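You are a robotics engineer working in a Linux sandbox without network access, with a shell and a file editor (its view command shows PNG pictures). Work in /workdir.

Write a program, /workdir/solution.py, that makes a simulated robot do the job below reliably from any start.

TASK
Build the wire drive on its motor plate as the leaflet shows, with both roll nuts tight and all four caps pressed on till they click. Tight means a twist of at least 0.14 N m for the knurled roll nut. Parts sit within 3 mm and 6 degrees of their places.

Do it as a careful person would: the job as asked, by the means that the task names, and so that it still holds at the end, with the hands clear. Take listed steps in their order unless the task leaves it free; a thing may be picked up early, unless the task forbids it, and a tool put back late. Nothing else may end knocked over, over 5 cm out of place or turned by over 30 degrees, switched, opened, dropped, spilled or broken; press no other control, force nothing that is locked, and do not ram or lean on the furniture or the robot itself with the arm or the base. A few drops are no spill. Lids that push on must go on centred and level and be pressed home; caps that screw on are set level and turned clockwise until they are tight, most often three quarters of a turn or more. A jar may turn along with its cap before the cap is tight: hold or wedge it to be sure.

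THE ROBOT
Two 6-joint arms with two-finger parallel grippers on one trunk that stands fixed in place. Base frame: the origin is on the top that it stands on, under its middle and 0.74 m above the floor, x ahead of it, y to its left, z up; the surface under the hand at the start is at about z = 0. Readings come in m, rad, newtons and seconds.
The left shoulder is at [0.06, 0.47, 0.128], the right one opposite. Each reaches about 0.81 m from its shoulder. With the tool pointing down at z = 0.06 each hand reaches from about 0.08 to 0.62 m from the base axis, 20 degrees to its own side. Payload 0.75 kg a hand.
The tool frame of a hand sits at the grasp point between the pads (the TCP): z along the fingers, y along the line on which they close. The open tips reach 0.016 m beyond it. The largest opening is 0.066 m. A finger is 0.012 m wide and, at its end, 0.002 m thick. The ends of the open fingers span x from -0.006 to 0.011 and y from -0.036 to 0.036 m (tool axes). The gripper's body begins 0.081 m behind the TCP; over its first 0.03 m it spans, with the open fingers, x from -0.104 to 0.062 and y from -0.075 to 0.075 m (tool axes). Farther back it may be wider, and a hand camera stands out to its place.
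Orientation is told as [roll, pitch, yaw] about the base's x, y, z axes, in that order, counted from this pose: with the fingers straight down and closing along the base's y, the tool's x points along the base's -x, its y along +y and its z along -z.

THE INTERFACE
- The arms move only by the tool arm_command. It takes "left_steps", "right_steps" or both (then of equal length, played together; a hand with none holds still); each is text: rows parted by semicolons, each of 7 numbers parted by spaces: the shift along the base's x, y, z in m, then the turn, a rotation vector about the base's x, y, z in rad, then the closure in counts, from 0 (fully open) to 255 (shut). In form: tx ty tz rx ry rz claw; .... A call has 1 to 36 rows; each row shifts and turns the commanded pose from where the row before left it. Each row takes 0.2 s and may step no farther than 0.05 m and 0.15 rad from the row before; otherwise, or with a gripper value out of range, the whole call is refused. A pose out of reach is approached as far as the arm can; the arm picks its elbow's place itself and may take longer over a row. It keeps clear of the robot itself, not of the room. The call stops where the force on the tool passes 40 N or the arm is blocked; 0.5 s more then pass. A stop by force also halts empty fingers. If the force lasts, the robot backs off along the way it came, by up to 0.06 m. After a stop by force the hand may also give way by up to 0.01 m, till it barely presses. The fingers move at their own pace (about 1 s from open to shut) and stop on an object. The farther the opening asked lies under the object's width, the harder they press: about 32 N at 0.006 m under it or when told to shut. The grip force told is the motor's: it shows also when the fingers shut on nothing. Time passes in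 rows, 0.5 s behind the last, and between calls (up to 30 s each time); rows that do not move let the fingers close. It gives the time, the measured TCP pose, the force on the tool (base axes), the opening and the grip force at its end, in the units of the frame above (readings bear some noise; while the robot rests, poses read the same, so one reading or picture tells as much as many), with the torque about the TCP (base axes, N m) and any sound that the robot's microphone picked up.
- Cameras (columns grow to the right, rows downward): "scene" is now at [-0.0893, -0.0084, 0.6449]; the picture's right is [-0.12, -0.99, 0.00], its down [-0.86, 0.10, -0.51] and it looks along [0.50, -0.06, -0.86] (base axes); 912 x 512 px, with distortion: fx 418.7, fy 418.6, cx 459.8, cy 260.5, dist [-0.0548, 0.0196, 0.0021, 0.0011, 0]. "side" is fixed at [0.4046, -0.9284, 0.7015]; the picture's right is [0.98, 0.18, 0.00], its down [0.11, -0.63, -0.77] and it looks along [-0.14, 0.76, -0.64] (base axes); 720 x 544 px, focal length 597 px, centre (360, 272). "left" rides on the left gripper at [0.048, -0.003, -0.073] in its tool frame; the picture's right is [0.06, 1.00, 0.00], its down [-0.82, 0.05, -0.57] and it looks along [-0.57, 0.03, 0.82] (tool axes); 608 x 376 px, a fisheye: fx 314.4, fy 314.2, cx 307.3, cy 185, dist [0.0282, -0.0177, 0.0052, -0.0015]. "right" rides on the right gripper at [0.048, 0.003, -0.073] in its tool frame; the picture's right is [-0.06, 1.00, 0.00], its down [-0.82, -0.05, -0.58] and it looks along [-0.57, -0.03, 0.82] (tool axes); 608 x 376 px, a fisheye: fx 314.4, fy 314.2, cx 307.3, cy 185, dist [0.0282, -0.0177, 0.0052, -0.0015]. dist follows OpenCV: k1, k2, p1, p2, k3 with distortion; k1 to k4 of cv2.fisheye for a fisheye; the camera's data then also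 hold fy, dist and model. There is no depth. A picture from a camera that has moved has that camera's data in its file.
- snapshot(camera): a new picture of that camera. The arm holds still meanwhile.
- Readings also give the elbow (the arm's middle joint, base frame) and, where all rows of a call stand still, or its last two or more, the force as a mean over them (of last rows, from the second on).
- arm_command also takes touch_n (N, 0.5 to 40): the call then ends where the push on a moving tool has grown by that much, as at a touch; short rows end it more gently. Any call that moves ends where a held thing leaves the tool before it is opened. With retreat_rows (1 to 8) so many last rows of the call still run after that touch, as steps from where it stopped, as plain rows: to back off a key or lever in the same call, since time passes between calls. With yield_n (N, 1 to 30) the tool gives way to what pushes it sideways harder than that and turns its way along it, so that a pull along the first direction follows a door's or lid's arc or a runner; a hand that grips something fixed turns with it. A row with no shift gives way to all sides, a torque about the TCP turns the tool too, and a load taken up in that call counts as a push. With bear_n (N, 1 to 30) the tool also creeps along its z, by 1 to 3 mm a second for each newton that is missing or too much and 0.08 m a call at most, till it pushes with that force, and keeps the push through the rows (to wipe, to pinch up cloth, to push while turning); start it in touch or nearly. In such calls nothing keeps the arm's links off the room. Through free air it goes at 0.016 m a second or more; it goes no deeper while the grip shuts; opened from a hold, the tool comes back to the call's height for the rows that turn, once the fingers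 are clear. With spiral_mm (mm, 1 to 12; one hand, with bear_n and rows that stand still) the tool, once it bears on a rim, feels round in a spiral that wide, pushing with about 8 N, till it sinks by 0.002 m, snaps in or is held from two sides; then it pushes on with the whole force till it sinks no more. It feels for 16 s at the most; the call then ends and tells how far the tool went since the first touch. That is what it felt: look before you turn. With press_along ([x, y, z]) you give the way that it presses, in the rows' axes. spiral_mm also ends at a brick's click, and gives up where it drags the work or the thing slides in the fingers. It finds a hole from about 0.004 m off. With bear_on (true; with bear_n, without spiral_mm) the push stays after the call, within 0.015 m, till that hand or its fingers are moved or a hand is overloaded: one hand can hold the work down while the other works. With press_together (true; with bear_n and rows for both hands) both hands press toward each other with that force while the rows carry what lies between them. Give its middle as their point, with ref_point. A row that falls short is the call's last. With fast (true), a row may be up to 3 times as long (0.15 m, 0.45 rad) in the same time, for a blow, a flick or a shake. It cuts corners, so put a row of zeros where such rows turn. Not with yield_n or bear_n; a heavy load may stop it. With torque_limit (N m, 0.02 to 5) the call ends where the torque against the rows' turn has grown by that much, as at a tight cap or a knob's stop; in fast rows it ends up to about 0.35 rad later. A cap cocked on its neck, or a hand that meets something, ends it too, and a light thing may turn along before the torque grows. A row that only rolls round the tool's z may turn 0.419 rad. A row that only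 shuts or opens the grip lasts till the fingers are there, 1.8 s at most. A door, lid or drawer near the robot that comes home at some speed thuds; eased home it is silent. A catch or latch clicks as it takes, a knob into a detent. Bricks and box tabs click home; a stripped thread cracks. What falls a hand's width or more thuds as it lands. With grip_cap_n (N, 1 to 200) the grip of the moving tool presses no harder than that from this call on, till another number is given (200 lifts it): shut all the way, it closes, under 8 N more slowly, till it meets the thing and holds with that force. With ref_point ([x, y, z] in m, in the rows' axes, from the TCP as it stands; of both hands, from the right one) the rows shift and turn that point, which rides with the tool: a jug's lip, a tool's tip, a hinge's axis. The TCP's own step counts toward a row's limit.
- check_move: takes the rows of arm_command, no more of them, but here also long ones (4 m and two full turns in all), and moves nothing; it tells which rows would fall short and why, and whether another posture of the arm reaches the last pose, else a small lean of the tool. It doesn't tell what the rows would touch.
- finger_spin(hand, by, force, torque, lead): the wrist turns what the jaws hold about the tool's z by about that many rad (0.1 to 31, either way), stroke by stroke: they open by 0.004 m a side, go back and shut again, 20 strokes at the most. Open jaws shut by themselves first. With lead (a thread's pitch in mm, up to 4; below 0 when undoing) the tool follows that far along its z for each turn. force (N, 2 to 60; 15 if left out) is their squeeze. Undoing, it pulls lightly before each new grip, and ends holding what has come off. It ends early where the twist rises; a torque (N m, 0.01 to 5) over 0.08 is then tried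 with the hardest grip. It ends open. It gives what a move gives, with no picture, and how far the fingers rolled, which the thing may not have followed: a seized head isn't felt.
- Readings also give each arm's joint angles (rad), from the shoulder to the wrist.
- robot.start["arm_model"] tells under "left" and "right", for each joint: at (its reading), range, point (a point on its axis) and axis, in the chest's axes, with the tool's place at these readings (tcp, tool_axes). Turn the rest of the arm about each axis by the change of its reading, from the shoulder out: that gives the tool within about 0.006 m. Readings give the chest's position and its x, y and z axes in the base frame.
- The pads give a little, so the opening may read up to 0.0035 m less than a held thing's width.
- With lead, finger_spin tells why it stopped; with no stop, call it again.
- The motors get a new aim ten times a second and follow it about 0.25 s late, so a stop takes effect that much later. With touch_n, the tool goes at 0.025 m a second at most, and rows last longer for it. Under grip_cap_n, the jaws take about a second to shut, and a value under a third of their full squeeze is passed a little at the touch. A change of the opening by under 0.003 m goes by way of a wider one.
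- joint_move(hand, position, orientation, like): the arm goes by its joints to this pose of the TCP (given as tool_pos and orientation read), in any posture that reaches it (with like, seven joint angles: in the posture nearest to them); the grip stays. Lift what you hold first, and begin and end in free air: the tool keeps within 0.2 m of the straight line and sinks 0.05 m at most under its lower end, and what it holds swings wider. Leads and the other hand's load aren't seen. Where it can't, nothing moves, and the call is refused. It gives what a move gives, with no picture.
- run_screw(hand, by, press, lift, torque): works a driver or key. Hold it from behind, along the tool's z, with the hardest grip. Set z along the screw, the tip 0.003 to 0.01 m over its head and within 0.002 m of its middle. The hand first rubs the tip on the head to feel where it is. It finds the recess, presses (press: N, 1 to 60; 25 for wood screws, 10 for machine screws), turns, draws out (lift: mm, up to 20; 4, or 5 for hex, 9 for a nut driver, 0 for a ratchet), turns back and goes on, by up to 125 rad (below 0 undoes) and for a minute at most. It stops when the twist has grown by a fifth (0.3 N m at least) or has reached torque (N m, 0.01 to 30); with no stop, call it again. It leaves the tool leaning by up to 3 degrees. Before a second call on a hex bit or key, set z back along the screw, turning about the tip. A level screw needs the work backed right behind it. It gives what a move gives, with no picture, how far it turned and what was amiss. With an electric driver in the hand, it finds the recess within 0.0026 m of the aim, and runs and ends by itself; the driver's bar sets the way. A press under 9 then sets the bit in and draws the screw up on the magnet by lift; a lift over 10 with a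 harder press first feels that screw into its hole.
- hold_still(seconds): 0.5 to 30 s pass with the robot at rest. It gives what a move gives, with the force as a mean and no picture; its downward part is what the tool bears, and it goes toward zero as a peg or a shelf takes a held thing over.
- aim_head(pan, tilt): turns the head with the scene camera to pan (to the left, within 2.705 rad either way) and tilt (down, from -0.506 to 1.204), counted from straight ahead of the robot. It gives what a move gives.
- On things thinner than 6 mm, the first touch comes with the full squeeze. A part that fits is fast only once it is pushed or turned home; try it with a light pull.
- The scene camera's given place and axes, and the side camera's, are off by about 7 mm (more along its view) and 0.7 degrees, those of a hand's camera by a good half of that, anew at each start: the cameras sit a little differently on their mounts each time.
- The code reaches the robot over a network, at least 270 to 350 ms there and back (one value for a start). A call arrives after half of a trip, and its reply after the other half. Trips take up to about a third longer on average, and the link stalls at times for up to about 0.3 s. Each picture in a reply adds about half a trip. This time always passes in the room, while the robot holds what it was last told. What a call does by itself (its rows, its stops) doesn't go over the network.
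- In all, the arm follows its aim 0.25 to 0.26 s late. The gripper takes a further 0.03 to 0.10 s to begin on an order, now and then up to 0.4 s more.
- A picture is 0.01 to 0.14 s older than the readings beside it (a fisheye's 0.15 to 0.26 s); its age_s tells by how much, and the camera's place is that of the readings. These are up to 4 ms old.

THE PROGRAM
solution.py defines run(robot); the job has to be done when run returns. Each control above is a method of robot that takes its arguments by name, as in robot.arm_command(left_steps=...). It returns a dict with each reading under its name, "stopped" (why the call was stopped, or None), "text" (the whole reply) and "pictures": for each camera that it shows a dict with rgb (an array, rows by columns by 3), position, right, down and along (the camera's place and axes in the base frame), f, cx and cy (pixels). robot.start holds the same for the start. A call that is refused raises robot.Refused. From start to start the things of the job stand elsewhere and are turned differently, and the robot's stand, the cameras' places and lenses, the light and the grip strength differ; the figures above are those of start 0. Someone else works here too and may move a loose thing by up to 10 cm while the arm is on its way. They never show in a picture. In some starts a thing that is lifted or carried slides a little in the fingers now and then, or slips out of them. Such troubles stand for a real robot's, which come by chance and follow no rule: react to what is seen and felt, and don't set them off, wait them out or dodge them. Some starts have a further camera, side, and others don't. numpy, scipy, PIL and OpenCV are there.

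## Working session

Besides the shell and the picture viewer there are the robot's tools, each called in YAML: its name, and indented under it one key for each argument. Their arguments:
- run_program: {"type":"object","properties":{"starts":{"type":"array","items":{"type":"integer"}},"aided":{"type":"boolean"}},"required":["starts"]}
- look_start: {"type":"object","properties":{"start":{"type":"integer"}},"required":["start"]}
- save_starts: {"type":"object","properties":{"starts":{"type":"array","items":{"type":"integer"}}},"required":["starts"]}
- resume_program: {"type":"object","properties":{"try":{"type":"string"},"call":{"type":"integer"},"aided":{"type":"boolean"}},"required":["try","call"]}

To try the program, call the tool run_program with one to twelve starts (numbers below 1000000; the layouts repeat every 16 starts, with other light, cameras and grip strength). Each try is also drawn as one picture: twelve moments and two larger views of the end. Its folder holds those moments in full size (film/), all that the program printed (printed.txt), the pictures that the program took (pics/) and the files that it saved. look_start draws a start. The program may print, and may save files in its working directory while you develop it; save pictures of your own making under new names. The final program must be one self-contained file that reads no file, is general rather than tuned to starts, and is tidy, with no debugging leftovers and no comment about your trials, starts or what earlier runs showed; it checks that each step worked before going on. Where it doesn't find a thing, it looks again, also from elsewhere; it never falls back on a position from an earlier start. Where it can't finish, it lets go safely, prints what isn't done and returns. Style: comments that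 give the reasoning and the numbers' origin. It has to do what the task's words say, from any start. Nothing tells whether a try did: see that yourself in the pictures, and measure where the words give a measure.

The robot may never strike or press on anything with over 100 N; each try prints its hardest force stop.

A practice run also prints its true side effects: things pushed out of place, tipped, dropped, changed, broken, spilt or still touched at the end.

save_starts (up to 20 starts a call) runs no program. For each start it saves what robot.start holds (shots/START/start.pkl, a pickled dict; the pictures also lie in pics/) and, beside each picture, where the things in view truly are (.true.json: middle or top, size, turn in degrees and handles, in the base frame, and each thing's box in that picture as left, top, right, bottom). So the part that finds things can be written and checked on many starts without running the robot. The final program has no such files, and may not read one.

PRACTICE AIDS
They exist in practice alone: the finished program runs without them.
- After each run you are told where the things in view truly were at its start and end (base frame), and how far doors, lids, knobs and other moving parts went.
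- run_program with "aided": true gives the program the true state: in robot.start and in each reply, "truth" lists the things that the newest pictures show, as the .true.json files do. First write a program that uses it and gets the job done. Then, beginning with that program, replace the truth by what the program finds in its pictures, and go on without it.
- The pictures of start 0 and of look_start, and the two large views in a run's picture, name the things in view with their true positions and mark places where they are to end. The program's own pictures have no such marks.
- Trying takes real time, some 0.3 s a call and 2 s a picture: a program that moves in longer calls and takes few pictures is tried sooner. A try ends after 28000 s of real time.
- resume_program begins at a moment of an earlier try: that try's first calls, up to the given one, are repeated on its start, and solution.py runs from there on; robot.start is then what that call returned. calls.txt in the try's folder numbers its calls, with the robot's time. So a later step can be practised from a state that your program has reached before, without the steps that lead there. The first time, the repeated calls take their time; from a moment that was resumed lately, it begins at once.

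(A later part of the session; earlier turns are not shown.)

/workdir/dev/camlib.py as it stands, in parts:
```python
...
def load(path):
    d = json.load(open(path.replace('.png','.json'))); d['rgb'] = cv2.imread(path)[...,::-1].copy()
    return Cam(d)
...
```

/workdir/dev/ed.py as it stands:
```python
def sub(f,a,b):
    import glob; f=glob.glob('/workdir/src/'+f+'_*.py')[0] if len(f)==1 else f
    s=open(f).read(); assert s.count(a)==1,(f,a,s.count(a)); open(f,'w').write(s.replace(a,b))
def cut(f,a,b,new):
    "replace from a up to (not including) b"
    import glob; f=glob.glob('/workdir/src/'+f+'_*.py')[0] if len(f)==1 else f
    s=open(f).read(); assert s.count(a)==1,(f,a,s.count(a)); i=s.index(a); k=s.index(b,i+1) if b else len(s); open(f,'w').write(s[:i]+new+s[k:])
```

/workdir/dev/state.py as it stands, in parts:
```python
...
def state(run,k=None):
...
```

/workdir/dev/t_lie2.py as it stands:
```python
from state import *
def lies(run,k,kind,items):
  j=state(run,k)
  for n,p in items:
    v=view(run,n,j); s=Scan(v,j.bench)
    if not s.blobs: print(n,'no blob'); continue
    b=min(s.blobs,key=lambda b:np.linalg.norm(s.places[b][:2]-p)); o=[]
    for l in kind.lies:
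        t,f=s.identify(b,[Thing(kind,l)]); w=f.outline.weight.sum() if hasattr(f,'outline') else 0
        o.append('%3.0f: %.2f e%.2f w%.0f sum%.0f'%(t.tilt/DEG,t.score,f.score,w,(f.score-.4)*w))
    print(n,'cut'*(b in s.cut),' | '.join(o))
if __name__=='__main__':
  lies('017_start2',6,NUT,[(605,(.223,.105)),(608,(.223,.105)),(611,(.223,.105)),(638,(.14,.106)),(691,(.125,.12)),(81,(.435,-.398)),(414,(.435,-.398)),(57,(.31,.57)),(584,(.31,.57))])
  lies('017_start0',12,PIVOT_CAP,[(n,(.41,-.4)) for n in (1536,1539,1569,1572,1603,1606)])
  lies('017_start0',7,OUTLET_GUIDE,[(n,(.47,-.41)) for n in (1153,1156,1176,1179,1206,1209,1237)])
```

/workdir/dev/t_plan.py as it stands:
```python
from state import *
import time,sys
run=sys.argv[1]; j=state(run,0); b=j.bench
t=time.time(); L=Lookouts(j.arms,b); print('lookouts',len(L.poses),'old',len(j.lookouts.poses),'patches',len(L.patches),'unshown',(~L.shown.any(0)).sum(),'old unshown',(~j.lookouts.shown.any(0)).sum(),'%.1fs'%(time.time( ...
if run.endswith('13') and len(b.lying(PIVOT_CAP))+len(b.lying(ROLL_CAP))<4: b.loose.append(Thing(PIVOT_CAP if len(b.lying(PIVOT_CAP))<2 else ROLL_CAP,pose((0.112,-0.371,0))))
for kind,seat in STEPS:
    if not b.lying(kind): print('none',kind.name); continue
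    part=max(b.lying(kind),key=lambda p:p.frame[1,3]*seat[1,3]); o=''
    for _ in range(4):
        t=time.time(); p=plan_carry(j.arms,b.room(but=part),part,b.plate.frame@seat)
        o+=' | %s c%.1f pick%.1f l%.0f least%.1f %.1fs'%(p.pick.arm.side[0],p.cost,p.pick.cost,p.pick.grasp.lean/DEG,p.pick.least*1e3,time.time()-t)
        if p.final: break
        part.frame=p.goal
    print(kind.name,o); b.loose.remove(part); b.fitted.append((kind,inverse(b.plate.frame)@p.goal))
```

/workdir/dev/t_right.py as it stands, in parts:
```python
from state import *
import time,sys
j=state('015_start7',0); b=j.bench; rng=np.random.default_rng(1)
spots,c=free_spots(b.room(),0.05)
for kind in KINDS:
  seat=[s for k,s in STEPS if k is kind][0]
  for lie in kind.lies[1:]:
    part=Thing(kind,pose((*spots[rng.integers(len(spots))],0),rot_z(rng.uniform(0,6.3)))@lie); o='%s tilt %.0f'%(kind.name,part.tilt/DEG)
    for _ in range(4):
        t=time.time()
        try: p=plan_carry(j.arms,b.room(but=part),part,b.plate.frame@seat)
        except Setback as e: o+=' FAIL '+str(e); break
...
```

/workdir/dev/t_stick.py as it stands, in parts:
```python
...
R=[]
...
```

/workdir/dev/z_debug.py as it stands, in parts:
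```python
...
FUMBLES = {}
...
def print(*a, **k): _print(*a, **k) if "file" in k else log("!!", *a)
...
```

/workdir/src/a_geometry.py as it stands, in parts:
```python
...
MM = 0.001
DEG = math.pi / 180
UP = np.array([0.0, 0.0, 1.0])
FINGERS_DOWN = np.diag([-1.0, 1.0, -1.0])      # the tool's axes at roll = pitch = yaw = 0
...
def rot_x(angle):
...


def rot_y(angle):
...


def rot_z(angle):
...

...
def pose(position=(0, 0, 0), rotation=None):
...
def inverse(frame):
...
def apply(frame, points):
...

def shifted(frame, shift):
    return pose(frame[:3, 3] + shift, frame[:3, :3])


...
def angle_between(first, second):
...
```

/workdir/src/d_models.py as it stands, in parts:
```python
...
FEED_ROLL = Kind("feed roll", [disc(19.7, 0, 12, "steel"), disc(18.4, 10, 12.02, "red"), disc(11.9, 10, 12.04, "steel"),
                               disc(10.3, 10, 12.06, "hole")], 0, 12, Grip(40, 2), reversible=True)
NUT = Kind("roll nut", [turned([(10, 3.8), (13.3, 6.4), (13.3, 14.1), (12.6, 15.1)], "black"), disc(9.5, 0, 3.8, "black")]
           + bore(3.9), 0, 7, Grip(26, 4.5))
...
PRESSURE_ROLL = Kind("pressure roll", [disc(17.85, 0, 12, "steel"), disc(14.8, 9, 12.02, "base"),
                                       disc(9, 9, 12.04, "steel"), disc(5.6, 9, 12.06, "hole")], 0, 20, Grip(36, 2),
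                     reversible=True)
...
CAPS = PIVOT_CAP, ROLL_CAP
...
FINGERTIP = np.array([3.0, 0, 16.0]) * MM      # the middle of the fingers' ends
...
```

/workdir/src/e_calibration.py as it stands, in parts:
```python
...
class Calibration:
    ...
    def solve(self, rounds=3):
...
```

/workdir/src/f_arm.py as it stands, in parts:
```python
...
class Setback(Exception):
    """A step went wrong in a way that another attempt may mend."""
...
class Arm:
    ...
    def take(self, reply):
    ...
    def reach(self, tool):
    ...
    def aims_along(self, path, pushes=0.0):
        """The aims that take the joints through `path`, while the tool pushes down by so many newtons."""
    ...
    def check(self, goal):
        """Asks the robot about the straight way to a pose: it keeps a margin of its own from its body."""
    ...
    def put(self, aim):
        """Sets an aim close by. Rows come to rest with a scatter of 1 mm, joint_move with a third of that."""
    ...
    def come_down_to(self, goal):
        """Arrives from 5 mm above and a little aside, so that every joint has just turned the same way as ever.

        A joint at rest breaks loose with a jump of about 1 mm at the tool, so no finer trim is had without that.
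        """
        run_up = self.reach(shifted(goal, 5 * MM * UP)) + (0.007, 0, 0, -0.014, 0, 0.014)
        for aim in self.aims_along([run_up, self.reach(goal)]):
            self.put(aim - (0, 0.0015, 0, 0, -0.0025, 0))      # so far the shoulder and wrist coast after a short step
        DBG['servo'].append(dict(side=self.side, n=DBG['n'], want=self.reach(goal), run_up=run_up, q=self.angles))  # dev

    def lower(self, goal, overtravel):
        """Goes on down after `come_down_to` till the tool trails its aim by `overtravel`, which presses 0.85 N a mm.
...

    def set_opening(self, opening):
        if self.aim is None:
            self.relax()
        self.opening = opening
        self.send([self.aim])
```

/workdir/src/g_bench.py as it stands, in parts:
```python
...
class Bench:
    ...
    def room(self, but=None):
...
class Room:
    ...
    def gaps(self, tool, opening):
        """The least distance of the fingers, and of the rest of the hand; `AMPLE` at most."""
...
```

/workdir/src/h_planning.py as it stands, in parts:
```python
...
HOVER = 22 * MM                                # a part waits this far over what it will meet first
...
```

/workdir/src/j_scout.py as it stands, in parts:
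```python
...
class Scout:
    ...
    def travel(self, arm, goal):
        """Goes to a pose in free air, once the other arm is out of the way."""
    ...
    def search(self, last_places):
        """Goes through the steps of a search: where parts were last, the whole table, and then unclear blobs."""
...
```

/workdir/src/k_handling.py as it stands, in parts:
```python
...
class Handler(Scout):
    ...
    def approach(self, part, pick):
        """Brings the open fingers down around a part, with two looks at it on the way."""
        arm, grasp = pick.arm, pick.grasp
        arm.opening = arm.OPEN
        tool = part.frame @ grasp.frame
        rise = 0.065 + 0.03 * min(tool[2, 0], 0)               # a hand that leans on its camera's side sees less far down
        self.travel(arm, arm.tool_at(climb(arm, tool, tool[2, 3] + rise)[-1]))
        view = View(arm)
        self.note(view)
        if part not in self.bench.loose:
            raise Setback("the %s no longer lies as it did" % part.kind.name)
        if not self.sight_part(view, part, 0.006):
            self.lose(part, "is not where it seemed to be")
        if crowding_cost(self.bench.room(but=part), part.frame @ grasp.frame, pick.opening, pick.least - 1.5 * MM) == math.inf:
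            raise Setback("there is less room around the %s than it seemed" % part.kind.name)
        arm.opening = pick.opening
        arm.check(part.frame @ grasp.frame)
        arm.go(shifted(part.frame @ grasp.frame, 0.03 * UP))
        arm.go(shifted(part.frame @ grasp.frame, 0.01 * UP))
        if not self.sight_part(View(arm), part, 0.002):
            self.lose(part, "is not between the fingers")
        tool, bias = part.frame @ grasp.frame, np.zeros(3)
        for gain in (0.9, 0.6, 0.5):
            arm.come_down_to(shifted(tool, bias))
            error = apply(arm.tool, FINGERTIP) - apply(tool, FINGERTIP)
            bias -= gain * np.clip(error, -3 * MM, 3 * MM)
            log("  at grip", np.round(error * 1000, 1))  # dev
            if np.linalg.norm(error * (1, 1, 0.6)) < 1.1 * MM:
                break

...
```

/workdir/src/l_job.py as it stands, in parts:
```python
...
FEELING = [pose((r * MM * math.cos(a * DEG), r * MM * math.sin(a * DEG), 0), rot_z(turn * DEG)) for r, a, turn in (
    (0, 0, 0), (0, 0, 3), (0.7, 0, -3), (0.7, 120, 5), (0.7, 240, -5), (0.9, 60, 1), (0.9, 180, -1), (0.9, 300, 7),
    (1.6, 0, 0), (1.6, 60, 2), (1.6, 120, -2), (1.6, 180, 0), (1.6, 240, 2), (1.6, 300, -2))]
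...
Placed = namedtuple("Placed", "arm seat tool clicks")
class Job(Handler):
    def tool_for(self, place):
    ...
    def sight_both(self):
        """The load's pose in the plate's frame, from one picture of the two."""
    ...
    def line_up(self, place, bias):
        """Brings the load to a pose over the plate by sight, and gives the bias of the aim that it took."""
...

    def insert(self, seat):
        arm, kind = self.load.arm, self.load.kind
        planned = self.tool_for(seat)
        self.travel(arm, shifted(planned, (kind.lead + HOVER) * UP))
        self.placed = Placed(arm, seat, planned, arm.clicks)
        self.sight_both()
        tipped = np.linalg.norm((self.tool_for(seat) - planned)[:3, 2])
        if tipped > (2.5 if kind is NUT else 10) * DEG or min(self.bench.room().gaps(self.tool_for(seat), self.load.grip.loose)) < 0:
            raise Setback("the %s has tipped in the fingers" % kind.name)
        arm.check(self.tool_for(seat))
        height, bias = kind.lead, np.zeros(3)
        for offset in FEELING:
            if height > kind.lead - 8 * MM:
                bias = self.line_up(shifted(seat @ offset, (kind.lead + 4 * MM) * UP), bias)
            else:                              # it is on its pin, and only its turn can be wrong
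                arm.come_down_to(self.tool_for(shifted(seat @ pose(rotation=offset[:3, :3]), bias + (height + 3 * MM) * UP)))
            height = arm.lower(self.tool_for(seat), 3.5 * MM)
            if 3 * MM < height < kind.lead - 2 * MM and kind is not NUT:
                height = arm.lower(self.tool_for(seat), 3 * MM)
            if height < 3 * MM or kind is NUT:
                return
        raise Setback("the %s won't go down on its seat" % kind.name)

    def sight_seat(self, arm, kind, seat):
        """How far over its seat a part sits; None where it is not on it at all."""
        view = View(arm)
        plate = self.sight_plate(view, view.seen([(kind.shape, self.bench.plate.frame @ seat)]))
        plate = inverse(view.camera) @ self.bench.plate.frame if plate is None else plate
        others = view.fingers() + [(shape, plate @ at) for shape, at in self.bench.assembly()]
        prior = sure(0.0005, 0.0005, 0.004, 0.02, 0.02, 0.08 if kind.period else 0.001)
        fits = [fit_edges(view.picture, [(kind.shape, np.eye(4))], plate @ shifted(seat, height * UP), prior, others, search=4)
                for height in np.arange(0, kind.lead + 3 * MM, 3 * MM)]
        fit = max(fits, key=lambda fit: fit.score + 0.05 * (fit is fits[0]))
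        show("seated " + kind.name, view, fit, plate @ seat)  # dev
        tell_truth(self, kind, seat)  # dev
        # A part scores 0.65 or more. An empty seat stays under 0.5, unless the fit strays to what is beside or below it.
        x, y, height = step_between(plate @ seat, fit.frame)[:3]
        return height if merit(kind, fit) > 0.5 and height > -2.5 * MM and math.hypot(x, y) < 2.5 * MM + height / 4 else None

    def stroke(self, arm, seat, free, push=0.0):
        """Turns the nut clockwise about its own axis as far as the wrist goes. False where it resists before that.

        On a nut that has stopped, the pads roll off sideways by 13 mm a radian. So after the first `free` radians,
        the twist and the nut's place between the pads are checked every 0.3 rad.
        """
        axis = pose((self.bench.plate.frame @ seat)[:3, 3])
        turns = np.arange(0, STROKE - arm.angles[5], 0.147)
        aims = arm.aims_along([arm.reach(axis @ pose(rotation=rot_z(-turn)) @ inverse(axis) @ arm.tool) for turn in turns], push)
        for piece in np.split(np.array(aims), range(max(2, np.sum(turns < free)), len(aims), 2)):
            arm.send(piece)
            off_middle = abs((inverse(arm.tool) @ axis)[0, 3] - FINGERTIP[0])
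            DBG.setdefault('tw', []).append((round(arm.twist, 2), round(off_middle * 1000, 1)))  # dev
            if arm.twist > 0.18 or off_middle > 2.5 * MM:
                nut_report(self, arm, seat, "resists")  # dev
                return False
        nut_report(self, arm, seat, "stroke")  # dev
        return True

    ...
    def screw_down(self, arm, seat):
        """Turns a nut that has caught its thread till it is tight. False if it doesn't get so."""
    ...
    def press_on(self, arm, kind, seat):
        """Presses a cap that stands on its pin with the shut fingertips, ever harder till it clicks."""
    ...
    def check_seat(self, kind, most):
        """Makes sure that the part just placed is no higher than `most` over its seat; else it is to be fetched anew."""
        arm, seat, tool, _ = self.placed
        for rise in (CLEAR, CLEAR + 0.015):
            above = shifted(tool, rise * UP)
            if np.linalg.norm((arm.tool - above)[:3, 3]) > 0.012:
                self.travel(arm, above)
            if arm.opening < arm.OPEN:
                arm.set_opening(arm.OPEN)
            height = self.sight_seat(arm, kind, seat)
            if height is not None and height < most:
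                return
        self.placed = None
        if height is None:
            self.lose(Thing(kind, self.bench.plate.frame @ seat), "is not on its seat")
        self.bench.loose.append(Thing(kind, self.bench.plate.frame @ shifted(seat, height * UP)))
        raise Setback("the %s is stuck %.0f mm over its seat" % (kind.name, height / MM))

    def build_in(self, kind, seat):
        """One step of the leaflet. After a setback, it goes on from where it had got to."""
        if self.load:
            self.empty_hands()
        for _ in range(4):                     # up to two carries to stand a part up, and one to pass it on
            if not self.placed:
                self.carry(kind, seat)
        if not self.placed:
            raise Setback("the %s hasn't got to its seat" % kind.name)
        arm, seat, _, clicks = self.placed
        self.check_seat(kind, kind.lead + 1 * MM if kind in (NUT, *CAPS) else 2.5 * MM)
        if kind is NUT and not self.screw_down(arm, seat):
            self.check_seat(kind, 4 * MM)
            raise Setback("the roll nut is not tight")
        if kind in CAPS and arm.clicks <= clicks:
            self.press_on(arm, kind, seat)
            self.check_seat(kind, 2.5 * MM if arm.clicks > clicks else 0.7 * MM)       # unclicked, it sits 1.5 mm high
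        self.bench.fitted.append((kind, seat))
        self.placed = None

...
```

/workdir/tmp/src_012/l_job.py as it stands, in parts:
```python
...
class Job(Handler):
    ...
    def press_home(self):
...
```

```bash
cd /workdir/dev; cat > t_seq.py <<'E'
from state import *
run=sys.argv[1]; j=state(run,0); T=load(run)['tape']; q0=None
for n in range(int(sys.argv[2]),int(sys.argv[3])):
    name,kw,r=T[n]
    if name=='joint_move' and not isinstance(r,str):
        a=j.arms[kw['hand']=='right']; o=kw['orientation']; aim=a.kinematics.solve(pose(kw['position'],rot_z(o[2])@rot_y(o[1])@rot_x(o[0])@FINGERS_DOWN)); a.take(r)
        if q0 is None: q0=a.angles.copy(); print(q0.round(2))
        print(n,'aim',((aim-q0)*1e3).round(0)[[0,1,2,4]],'q',((a.angles-q0)*1e3).round(0)[[0,1,2,4]],'lag',((a.angles-aim)*1e3).round(0)[[0,1,2,4]],'dt %.1f'%(r['t']-T[n-1][2].get('t',r['t'])))
E
python3 t_seq.py 017_start0 606 651
```

```text
[-1.22  0.87  0.73  0.02  1.41 -0.44]
606 aim [  3. -40.   7. -13.] q [0. 0. 0. 0.] lag [-3. 40. -7. 13.] dt 0.0
607 aim [-11. -10.  23. -29.] q [ -6.  -5.  12. -18.] lag [  5.   5. -11.  11.] dt 1.1
609 aim [  3. -47.  29. -27.] q [ -2. -16.  33. -30.] lag [-5. 31.  4. -3.] dt 0.0
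610 aim [-11. -16.  44. -43.] q [ -7. -19.  42. -40.] lag [ 4. -3. -2.  3.] dt 1.1
612 aim [  2. -18.  17. -18.] q [  0. -14.  37. -30.] lag [ -2.   4.  20. -12.] dt 0.0
613 aim [-12. -17.  46. -44.] q [ -7. -12.  51. -46.] lag [ 5.  5.  5. -2.] dt 1.1
615 aim [  2. -17.   6. -10.] q [ -2.  -7.  21. -14.] lag [-4. 10. 15. -4.] dt 0.0
616 aim [-12. -16.  36. -36.] q [ -7.  -7.  33. -26.] lag [ 5.  9. -3. 10.] dt 1.1
618 aim [-12. -15.  48. -48.] q [ -7.  -5.  44. -39.] lag [ 5. 10. -4.  9.] dt 0.0
619 aim [-12. -14.  59. -61.] q [ -7.  -5.  47. -46.] lag [  5.   9. -12.  15.] dt 1.1
620 aim [-12. -13.  65. -67.] q [ -7.  -9.  58. -56.] lag [ 5.  4. -7. 11.] dt 1.1
621 aim [-12. -12.  76. -79.] q [ -7. -12.  65. -65.] lag [  5.  -0. -11.  14.] dt 1.1
622 aim [ -1. -11.  -6.   2.] q [-2. -2.  7.  1.] lag [-1.  9. 13. -1.] dt 1.1
623 aim [-15. -10.  24. -24.] q [-11.   0.  18. -14.] lag [ 4. 10. -6. 10.] dt 1.1
625 aim [ -1. -39. -12.   5.] q [-4.  2.  2.  5.] lag [-3. 41. 14. -0.] dt 0.0
626 aim [-15.  -9.  19. -21.] q [ -9.  -2.   9. -12.] lag [  6.   7. -10.   9.] dt 1.1
628 aim [ -2. -42.  18.  -5.] q [-6. -7. 18. -9.] lag [-4. 35.  0. -4.] dt 0.0
629 aim [-16. -12.  33. -31.] q [-11.  -7.  37. -30.] lag [5. 5. 4. 1.] dt 1.1
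631 aim [ -2. -10.  -6.   1.] q [-6.  0.  6.  3.] lag [-4. 10. 12.  2.] dt 0.0
632 aim [-16.  -9.  24. -25.] q [ -9.   0.  23. -19.] lag [ 7.  9. -1.  6.] dt 1.1
634 aim [-16.  -8.  36. -38.] q [-11.   2.  35. -30.] lag [ 5. 10. -1.  8.] dt 0.0
635 aim [-16.  -7.  47. -50.] q [-11.   2.  40. -39.] lag [ 5.  9. -7. 11.] dt 1.0
636 aim [-16.  -6.  56. -60.] q [-11.  -2.  44. -44.] lag [  5.   4. -12.  16.] dt 1.1
637 aim [-16.  -5.  67. -72.] q [-11.  -5.  54. -54.] lag [  5.   0. -13.  18.] dt 1.1
638 aim [-16.  -4.  72. -78.] q [-11.  -7.  58. -60.] lag [  5.  -3. -14.  18.] dt 1.1
639 aim [  4. -28.  -3.  -7.] q [ 1. -7.  9. -6.] lag [-3. 21. 12.  1.] dt 1.1
640 aim [-10. -28.  27. -33.] q [ -2. -12.  25. -30.] lag [ 8. 16. -2.  3.] dt 1.1
642 aim [  4. -17.  28. -21.] q [  1. -12.  26. -28.] lag [-3.  5. -2. -7.] dt 0.0
643 aim [-10. -16.  42. -46.] q [ -4. -12.  28. -32.] lag [  6.   4. -14.  14.] dt 1.2
645 aim [  4. -33.  31. -22.] q [  1. -12.  28. -21.] lag [-3. 21. -3.  1.] dt 0.0
646 aim [-10. -17.  46. -48.] q [ -4.  -9.  42. -39.] lag [ 6.  8. -4.  9.] dt 1.2
648 aim [  4. -30.   4. -13.] q [  0.  -9.  19. -14.] lag [-4. 21. 15. -1.] dt 0.0
649 aim [-10. -30.  34. -39.] q [ -6. -12.  30. -30.] lag [ 4. 18. -4.  9.] dt 1.1
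```

```bash
cd /workdir/dev; cat > t_ins.py <<'E'
import sys,re,glob
out={}
for pat in sys.argv[1:]:
  for d in sorted(glob.glob(f'/workdir/runs/{pat}*')):
    for blk in re.split(r'\n(?=\[\d+\] ##)',open(d+'/full.txt').read())[1:]:
        h=blk.split('\n')[0]; n,name=re.match(r'\[(\d+)\] ## ([a-z ]+)',h).groups()
        if 'final' not in h: continue
        lows=[float(l.split()[-1]) for l in re.findall(r'lower \[([^\]]*)\]',blk)]
        o=out.setdefault(name,[0,[]]); o[0]+=bool(lows)
        if len(lows)>1 and lows[0]>3: o[1].append('%s@%s%s:%s'%(d.split('/')[-1].replace('_start','/'),n,re.search(r'(l|r)\w+ cost',h)[1],','.join('%.0f'%l for l in lows)))
for k,(c,l) in out.items(): print(k,c,*l)
E
python3 t_ins.py 015 017
```

```text
motor pinion  20 015/1@91l:18,18,18,17,17,17,17,19,18,18,19,19,19,17,17,17,18,18,-1 015/1@231l:18,18,18,18,18,17,17,18,17,17,18,18,18,19,20,18,18,-1 015/11@102l:15,1 015/14@94l:19,18,18,19,17,17,16,16,16,17,16,17,19,19,20,18,17,17,16,16,-1 015/14@244r:18,17,17,17,17,18,17,17,17,17,17,17,18,20,18,17,17,18,20,19,0 015/7@95r:18,17,18,17,18,18,17,17,17,17,17,17,19,19,17,17,18,17,18,20,20,-1
drive gear  31 015/1@434l:7,7,-2 015/10@217l:14,14,-2 015/11@186l:9,-2 015/7@324l:17,3 017/2@164l:15,9,8,7,2
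feed roll  31 015/1@550l:12,-1 015/10@298l:5,-1 015/12@243r:10,10,-2 015/14@538l:8,8,-2 015/15@222l:11,-2 015/7@413l:11,12,11,11,11,12,-1 015/8@266l:10,-2 017/0@354l:4,4,9,9,8,8,20,8,7,19,8,9,19,19,8,9,8,8,8,8,20,19,-1 017/0@586l:9,9,9,8,20,21,12,11,-0 017/2@295r:11,-1 017/2@339l:11,12,-1
roll nut  32 017/2@635l:5,-0 017/2@688l:6,-1
outlet guide  14
middle guide  14 015/15@697r:6,-2 015/4@721r:6,6,7,6,6,6,6,7,-1 015/7@959r:6,5,5,5,6,5,-2
inlet guide  14 015/10@886l:8,6,-2 015/7@1019l:4,-1
yellow pressure arm  14 015/15@798r:18,-2 015/8@785r:15,-2 017/13@925r:5,1
orange pressure arm  14 015/10@975l:13,11,-2 015/11@838l:14,-2 015/13@995l:24,14,-0 015/14@1091l:31,22,15,-1 015/3@869l:6,-1 015/4@892l:26,15,-1
pivot cap  26 015/10@1064l:3,0,0 015/7@1189l:7,1,0,0,0 017/13@1263l:7,-1
pressure roll  27 015/10@1151r:6,-3 015/14@1221r:13,7,7,8,8,7,7,7,8,7,8,6,7,7,7,7,7,7,6,7,7,6,6,6,7,6,7,7,-6 015/14@1397l:16,10,-1
roll cap  26 015/14@1481l:4,0,-2 017/0@1782l:11,0,0
spring tensioner  26 015/10@1293l:8,-2 015/11@1147r:5,-3 015/13@1655l:7,-2 015/7@1530l:12,-1 015/8@1234l:5,-0
```

```bash
cd /workdir/dev; python3 - <<'E'
from ed import *
sub('f','''        for aim in self.aims_along([run_up, self.reach(goal)]):
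''','''        run_up[1] = min(run_up[1], self.reach(goal)[1] - 0.006)                # far out, rising alone leaves the shoulder still
        for aim in self.aims_along([run_up, self.reach(goal)]):
''')
sub('f','''    def set_opening(self''','''    def wriggle(self):
        """Turns the tool to and fro about the upright through its fingertips, while it goes on pressing."""
        aim, step = self.aim, self.reach(spun(self.tool, apply(self.tool, FINGERTIP), 0.1)) - self.angles
        for share in (1, -1, 0):
            self.put(aim + share * step)

    def set_opening(self''')
sub('a','''def shifted(''','''def spun(frame, point, turn):
    """A frame after a turn about the upright through a point."""
    return pose(point, rot_z(turn)) @ pose(-point) @ frame


def shifted(''')
sub('l','''        axis = pose((self.bench.plate.frame @ seat)[:3, 3])
''','''        axis = (self.bench.plate.frame @ seat)[:3, 3]
''')
sub('l','arm.reach(axis @ pose(rotation=rot_z(-turn)) @ inverse(axis) @ arm.tool)','arm.reach(spun(arm.tool, axis, -turn))')
sub('l','(inverse(arm.tool) @ axis)[0, 3]','apply(inverse(arm.tool), axis)[0]')
cut('l','    def insert(self','    def sight_seat','''    def check_grip(self, seat, planned):
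        """A part that has tipped in the fingers is better set down and gripped anew, above all one that fits closely."""
        tool, kind = self.tool_for(seat), self.load.kind
        most = {NUT: 2.5, FEED_ROLL: 5, PRESSURE_ROLL: 5}.get(kind, 10) * DEG
        if angle_between(tool[:3, 2], planned[:3, 2]) > most or min(self.bench.room().gaps(tool, self.load.grip.loose)) < 0:
            raise Setback("the %s has tipped in the fingers" % kind.name)

    def insert(self, seat):
        """Brings the load down on its seat with a light push, and feels about for it where it meets something."""
        arm, kind = self.load.arm, self.load.kind
        planned = self.tool_for(seat)
        self.travel(arm, shifted(planned, (kind.lead + HOVER) * UP))
        self.placed = Placed(arm, seat, planned, arm.clicks)
        self.sight_both()
        self.check_grip(seat, planned)
        arm.check(self.tool_for(seat))
        arm.shunned.append(planned)            # till it has worked
        height, bias = kind.lead, np.zeros(3)
        home = kind.lead / 2 if kind in (FEED_ROLL, PRESSURE_ROLL) else 3 * MM         # a roll slides the rest by itself
        for offset in FEELING:
            if height > kind.lead - 8 * MM:
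                bias = self.line_up(shifted(seat @ offset, (kind.lead + 4 * MM) * UP), bias)
                self.check_grip(seat, planned)
            else:                              # it is on its pin, and only its turn can be wrong
                arm.come_down_to(self.tool_for(shifted(seat @ pose(rotation=offset[:3, :3]), bias + (height + 3 * MM) * UP)))
            height = arm.lower(self.tool_for(seat), 3.5 * MM)
            if 3 * MM < height < kind.lead - 2 * MM and kind is not NUT:
                if not kind.period:
                    arm.wriggle()
                height = arm.lower(self.tool_for(seat), 3 * MM)
            if height < home or kind is NUT:
                arm.shunned.pop()
                return
        raise Setback("the %s won't go down on its seat" % kind.name)

''')
sub('l','''            if height is not None and height < most:
                return
''','''            if height is not None and height < most:
                return height
''')
sub('l','''Makes sure that the part just placed is no higher than `most` over its seat; else it is to be fetched anew.''','''The height of the part just placed over its seat. If that is over `most`, the part is to be fetched anew.''')
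cut('l','''        self.check_seat(kind, kind.lead + 1 * MM if''','''        self.bench.fitted.append''','''        if kind in CAPS:
            self.press_home(arm, kind, seat, clicks)
        elif kind is NUT:
            self.check_seat(kind, kind.lead + 1 * MM)
            if not self.screw_down(arm, seat):
                self.check_seat(kind, 4 * MM)
                raise Setback("the roll nut is not tight")
        else:
            self.check_seat(kind, 2.5 * MM)
''')
sub('l','''    def build_in(self''','''    def press_home(self, arm, kind, seat, clicks):
        """A cap is home when it has clicked and sits under 0.7 mm high. One that is not rests 1.4 to 2.2 mm high."""
        for _ in range(2):
            if self.check_seat(kind, kind.lead + 1 * MM) < 1 * MM and arm.clicks > clicks:
                return
            self.press_on(arm, kind, seat)
        self.check_seat(kind, 2.5 * MM if arm.clicks > clicks else 0.7 * MM)

    def build_in(self''')
sub('k','no longer lies as it did','lies otherwise than it seemed')
E
grep -n "def apply" -A5 ../src/a_geometry.py; cd ..
python3 dev/build.py "FUMBLES={1:{3:((35,0,0),.12),8:((0,40,0),.1),10:((50,0,0),.12),16:((0,50,0),.1)},2:{1:((45,0,0),.12),6:((0,-50,0),.1),9:((30,20,0),.1),14:((40,0,0),.12),17:((70,0,0),.1)},3:{0:((0,-70,0),.1),7:((0,30,0),.15),11:((0,-60,0),.12),13:((30,0,0),.15)},4:{5:((0,-75,0),.1),8:((25,0,0),.15),12:((0,-70,0),.08),16:((35,0,0),.15),19:((40,0,0),.12)}}"; cd dev; python3 t_plan.py 017_start0 | head -3
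```

```text
56:def apply(frame, points):
57-    return np.asarray(points, float) @ frame[:3, :3].T + frame[:3, 3]
58-
59-
60-def spun(frame, point, turn):
61-    """A frame after a turn about the upright through a point."""
2442 lines
lookouts 454 old 454 patches 3787 unshown 870 old unshown 1259 4.1s
motor pinion  | r c1.5 pick1.0 l0 least2.0 2.1s
drive gear  | r c0.5 pick0.1 l0 least2.0 1.5s
```

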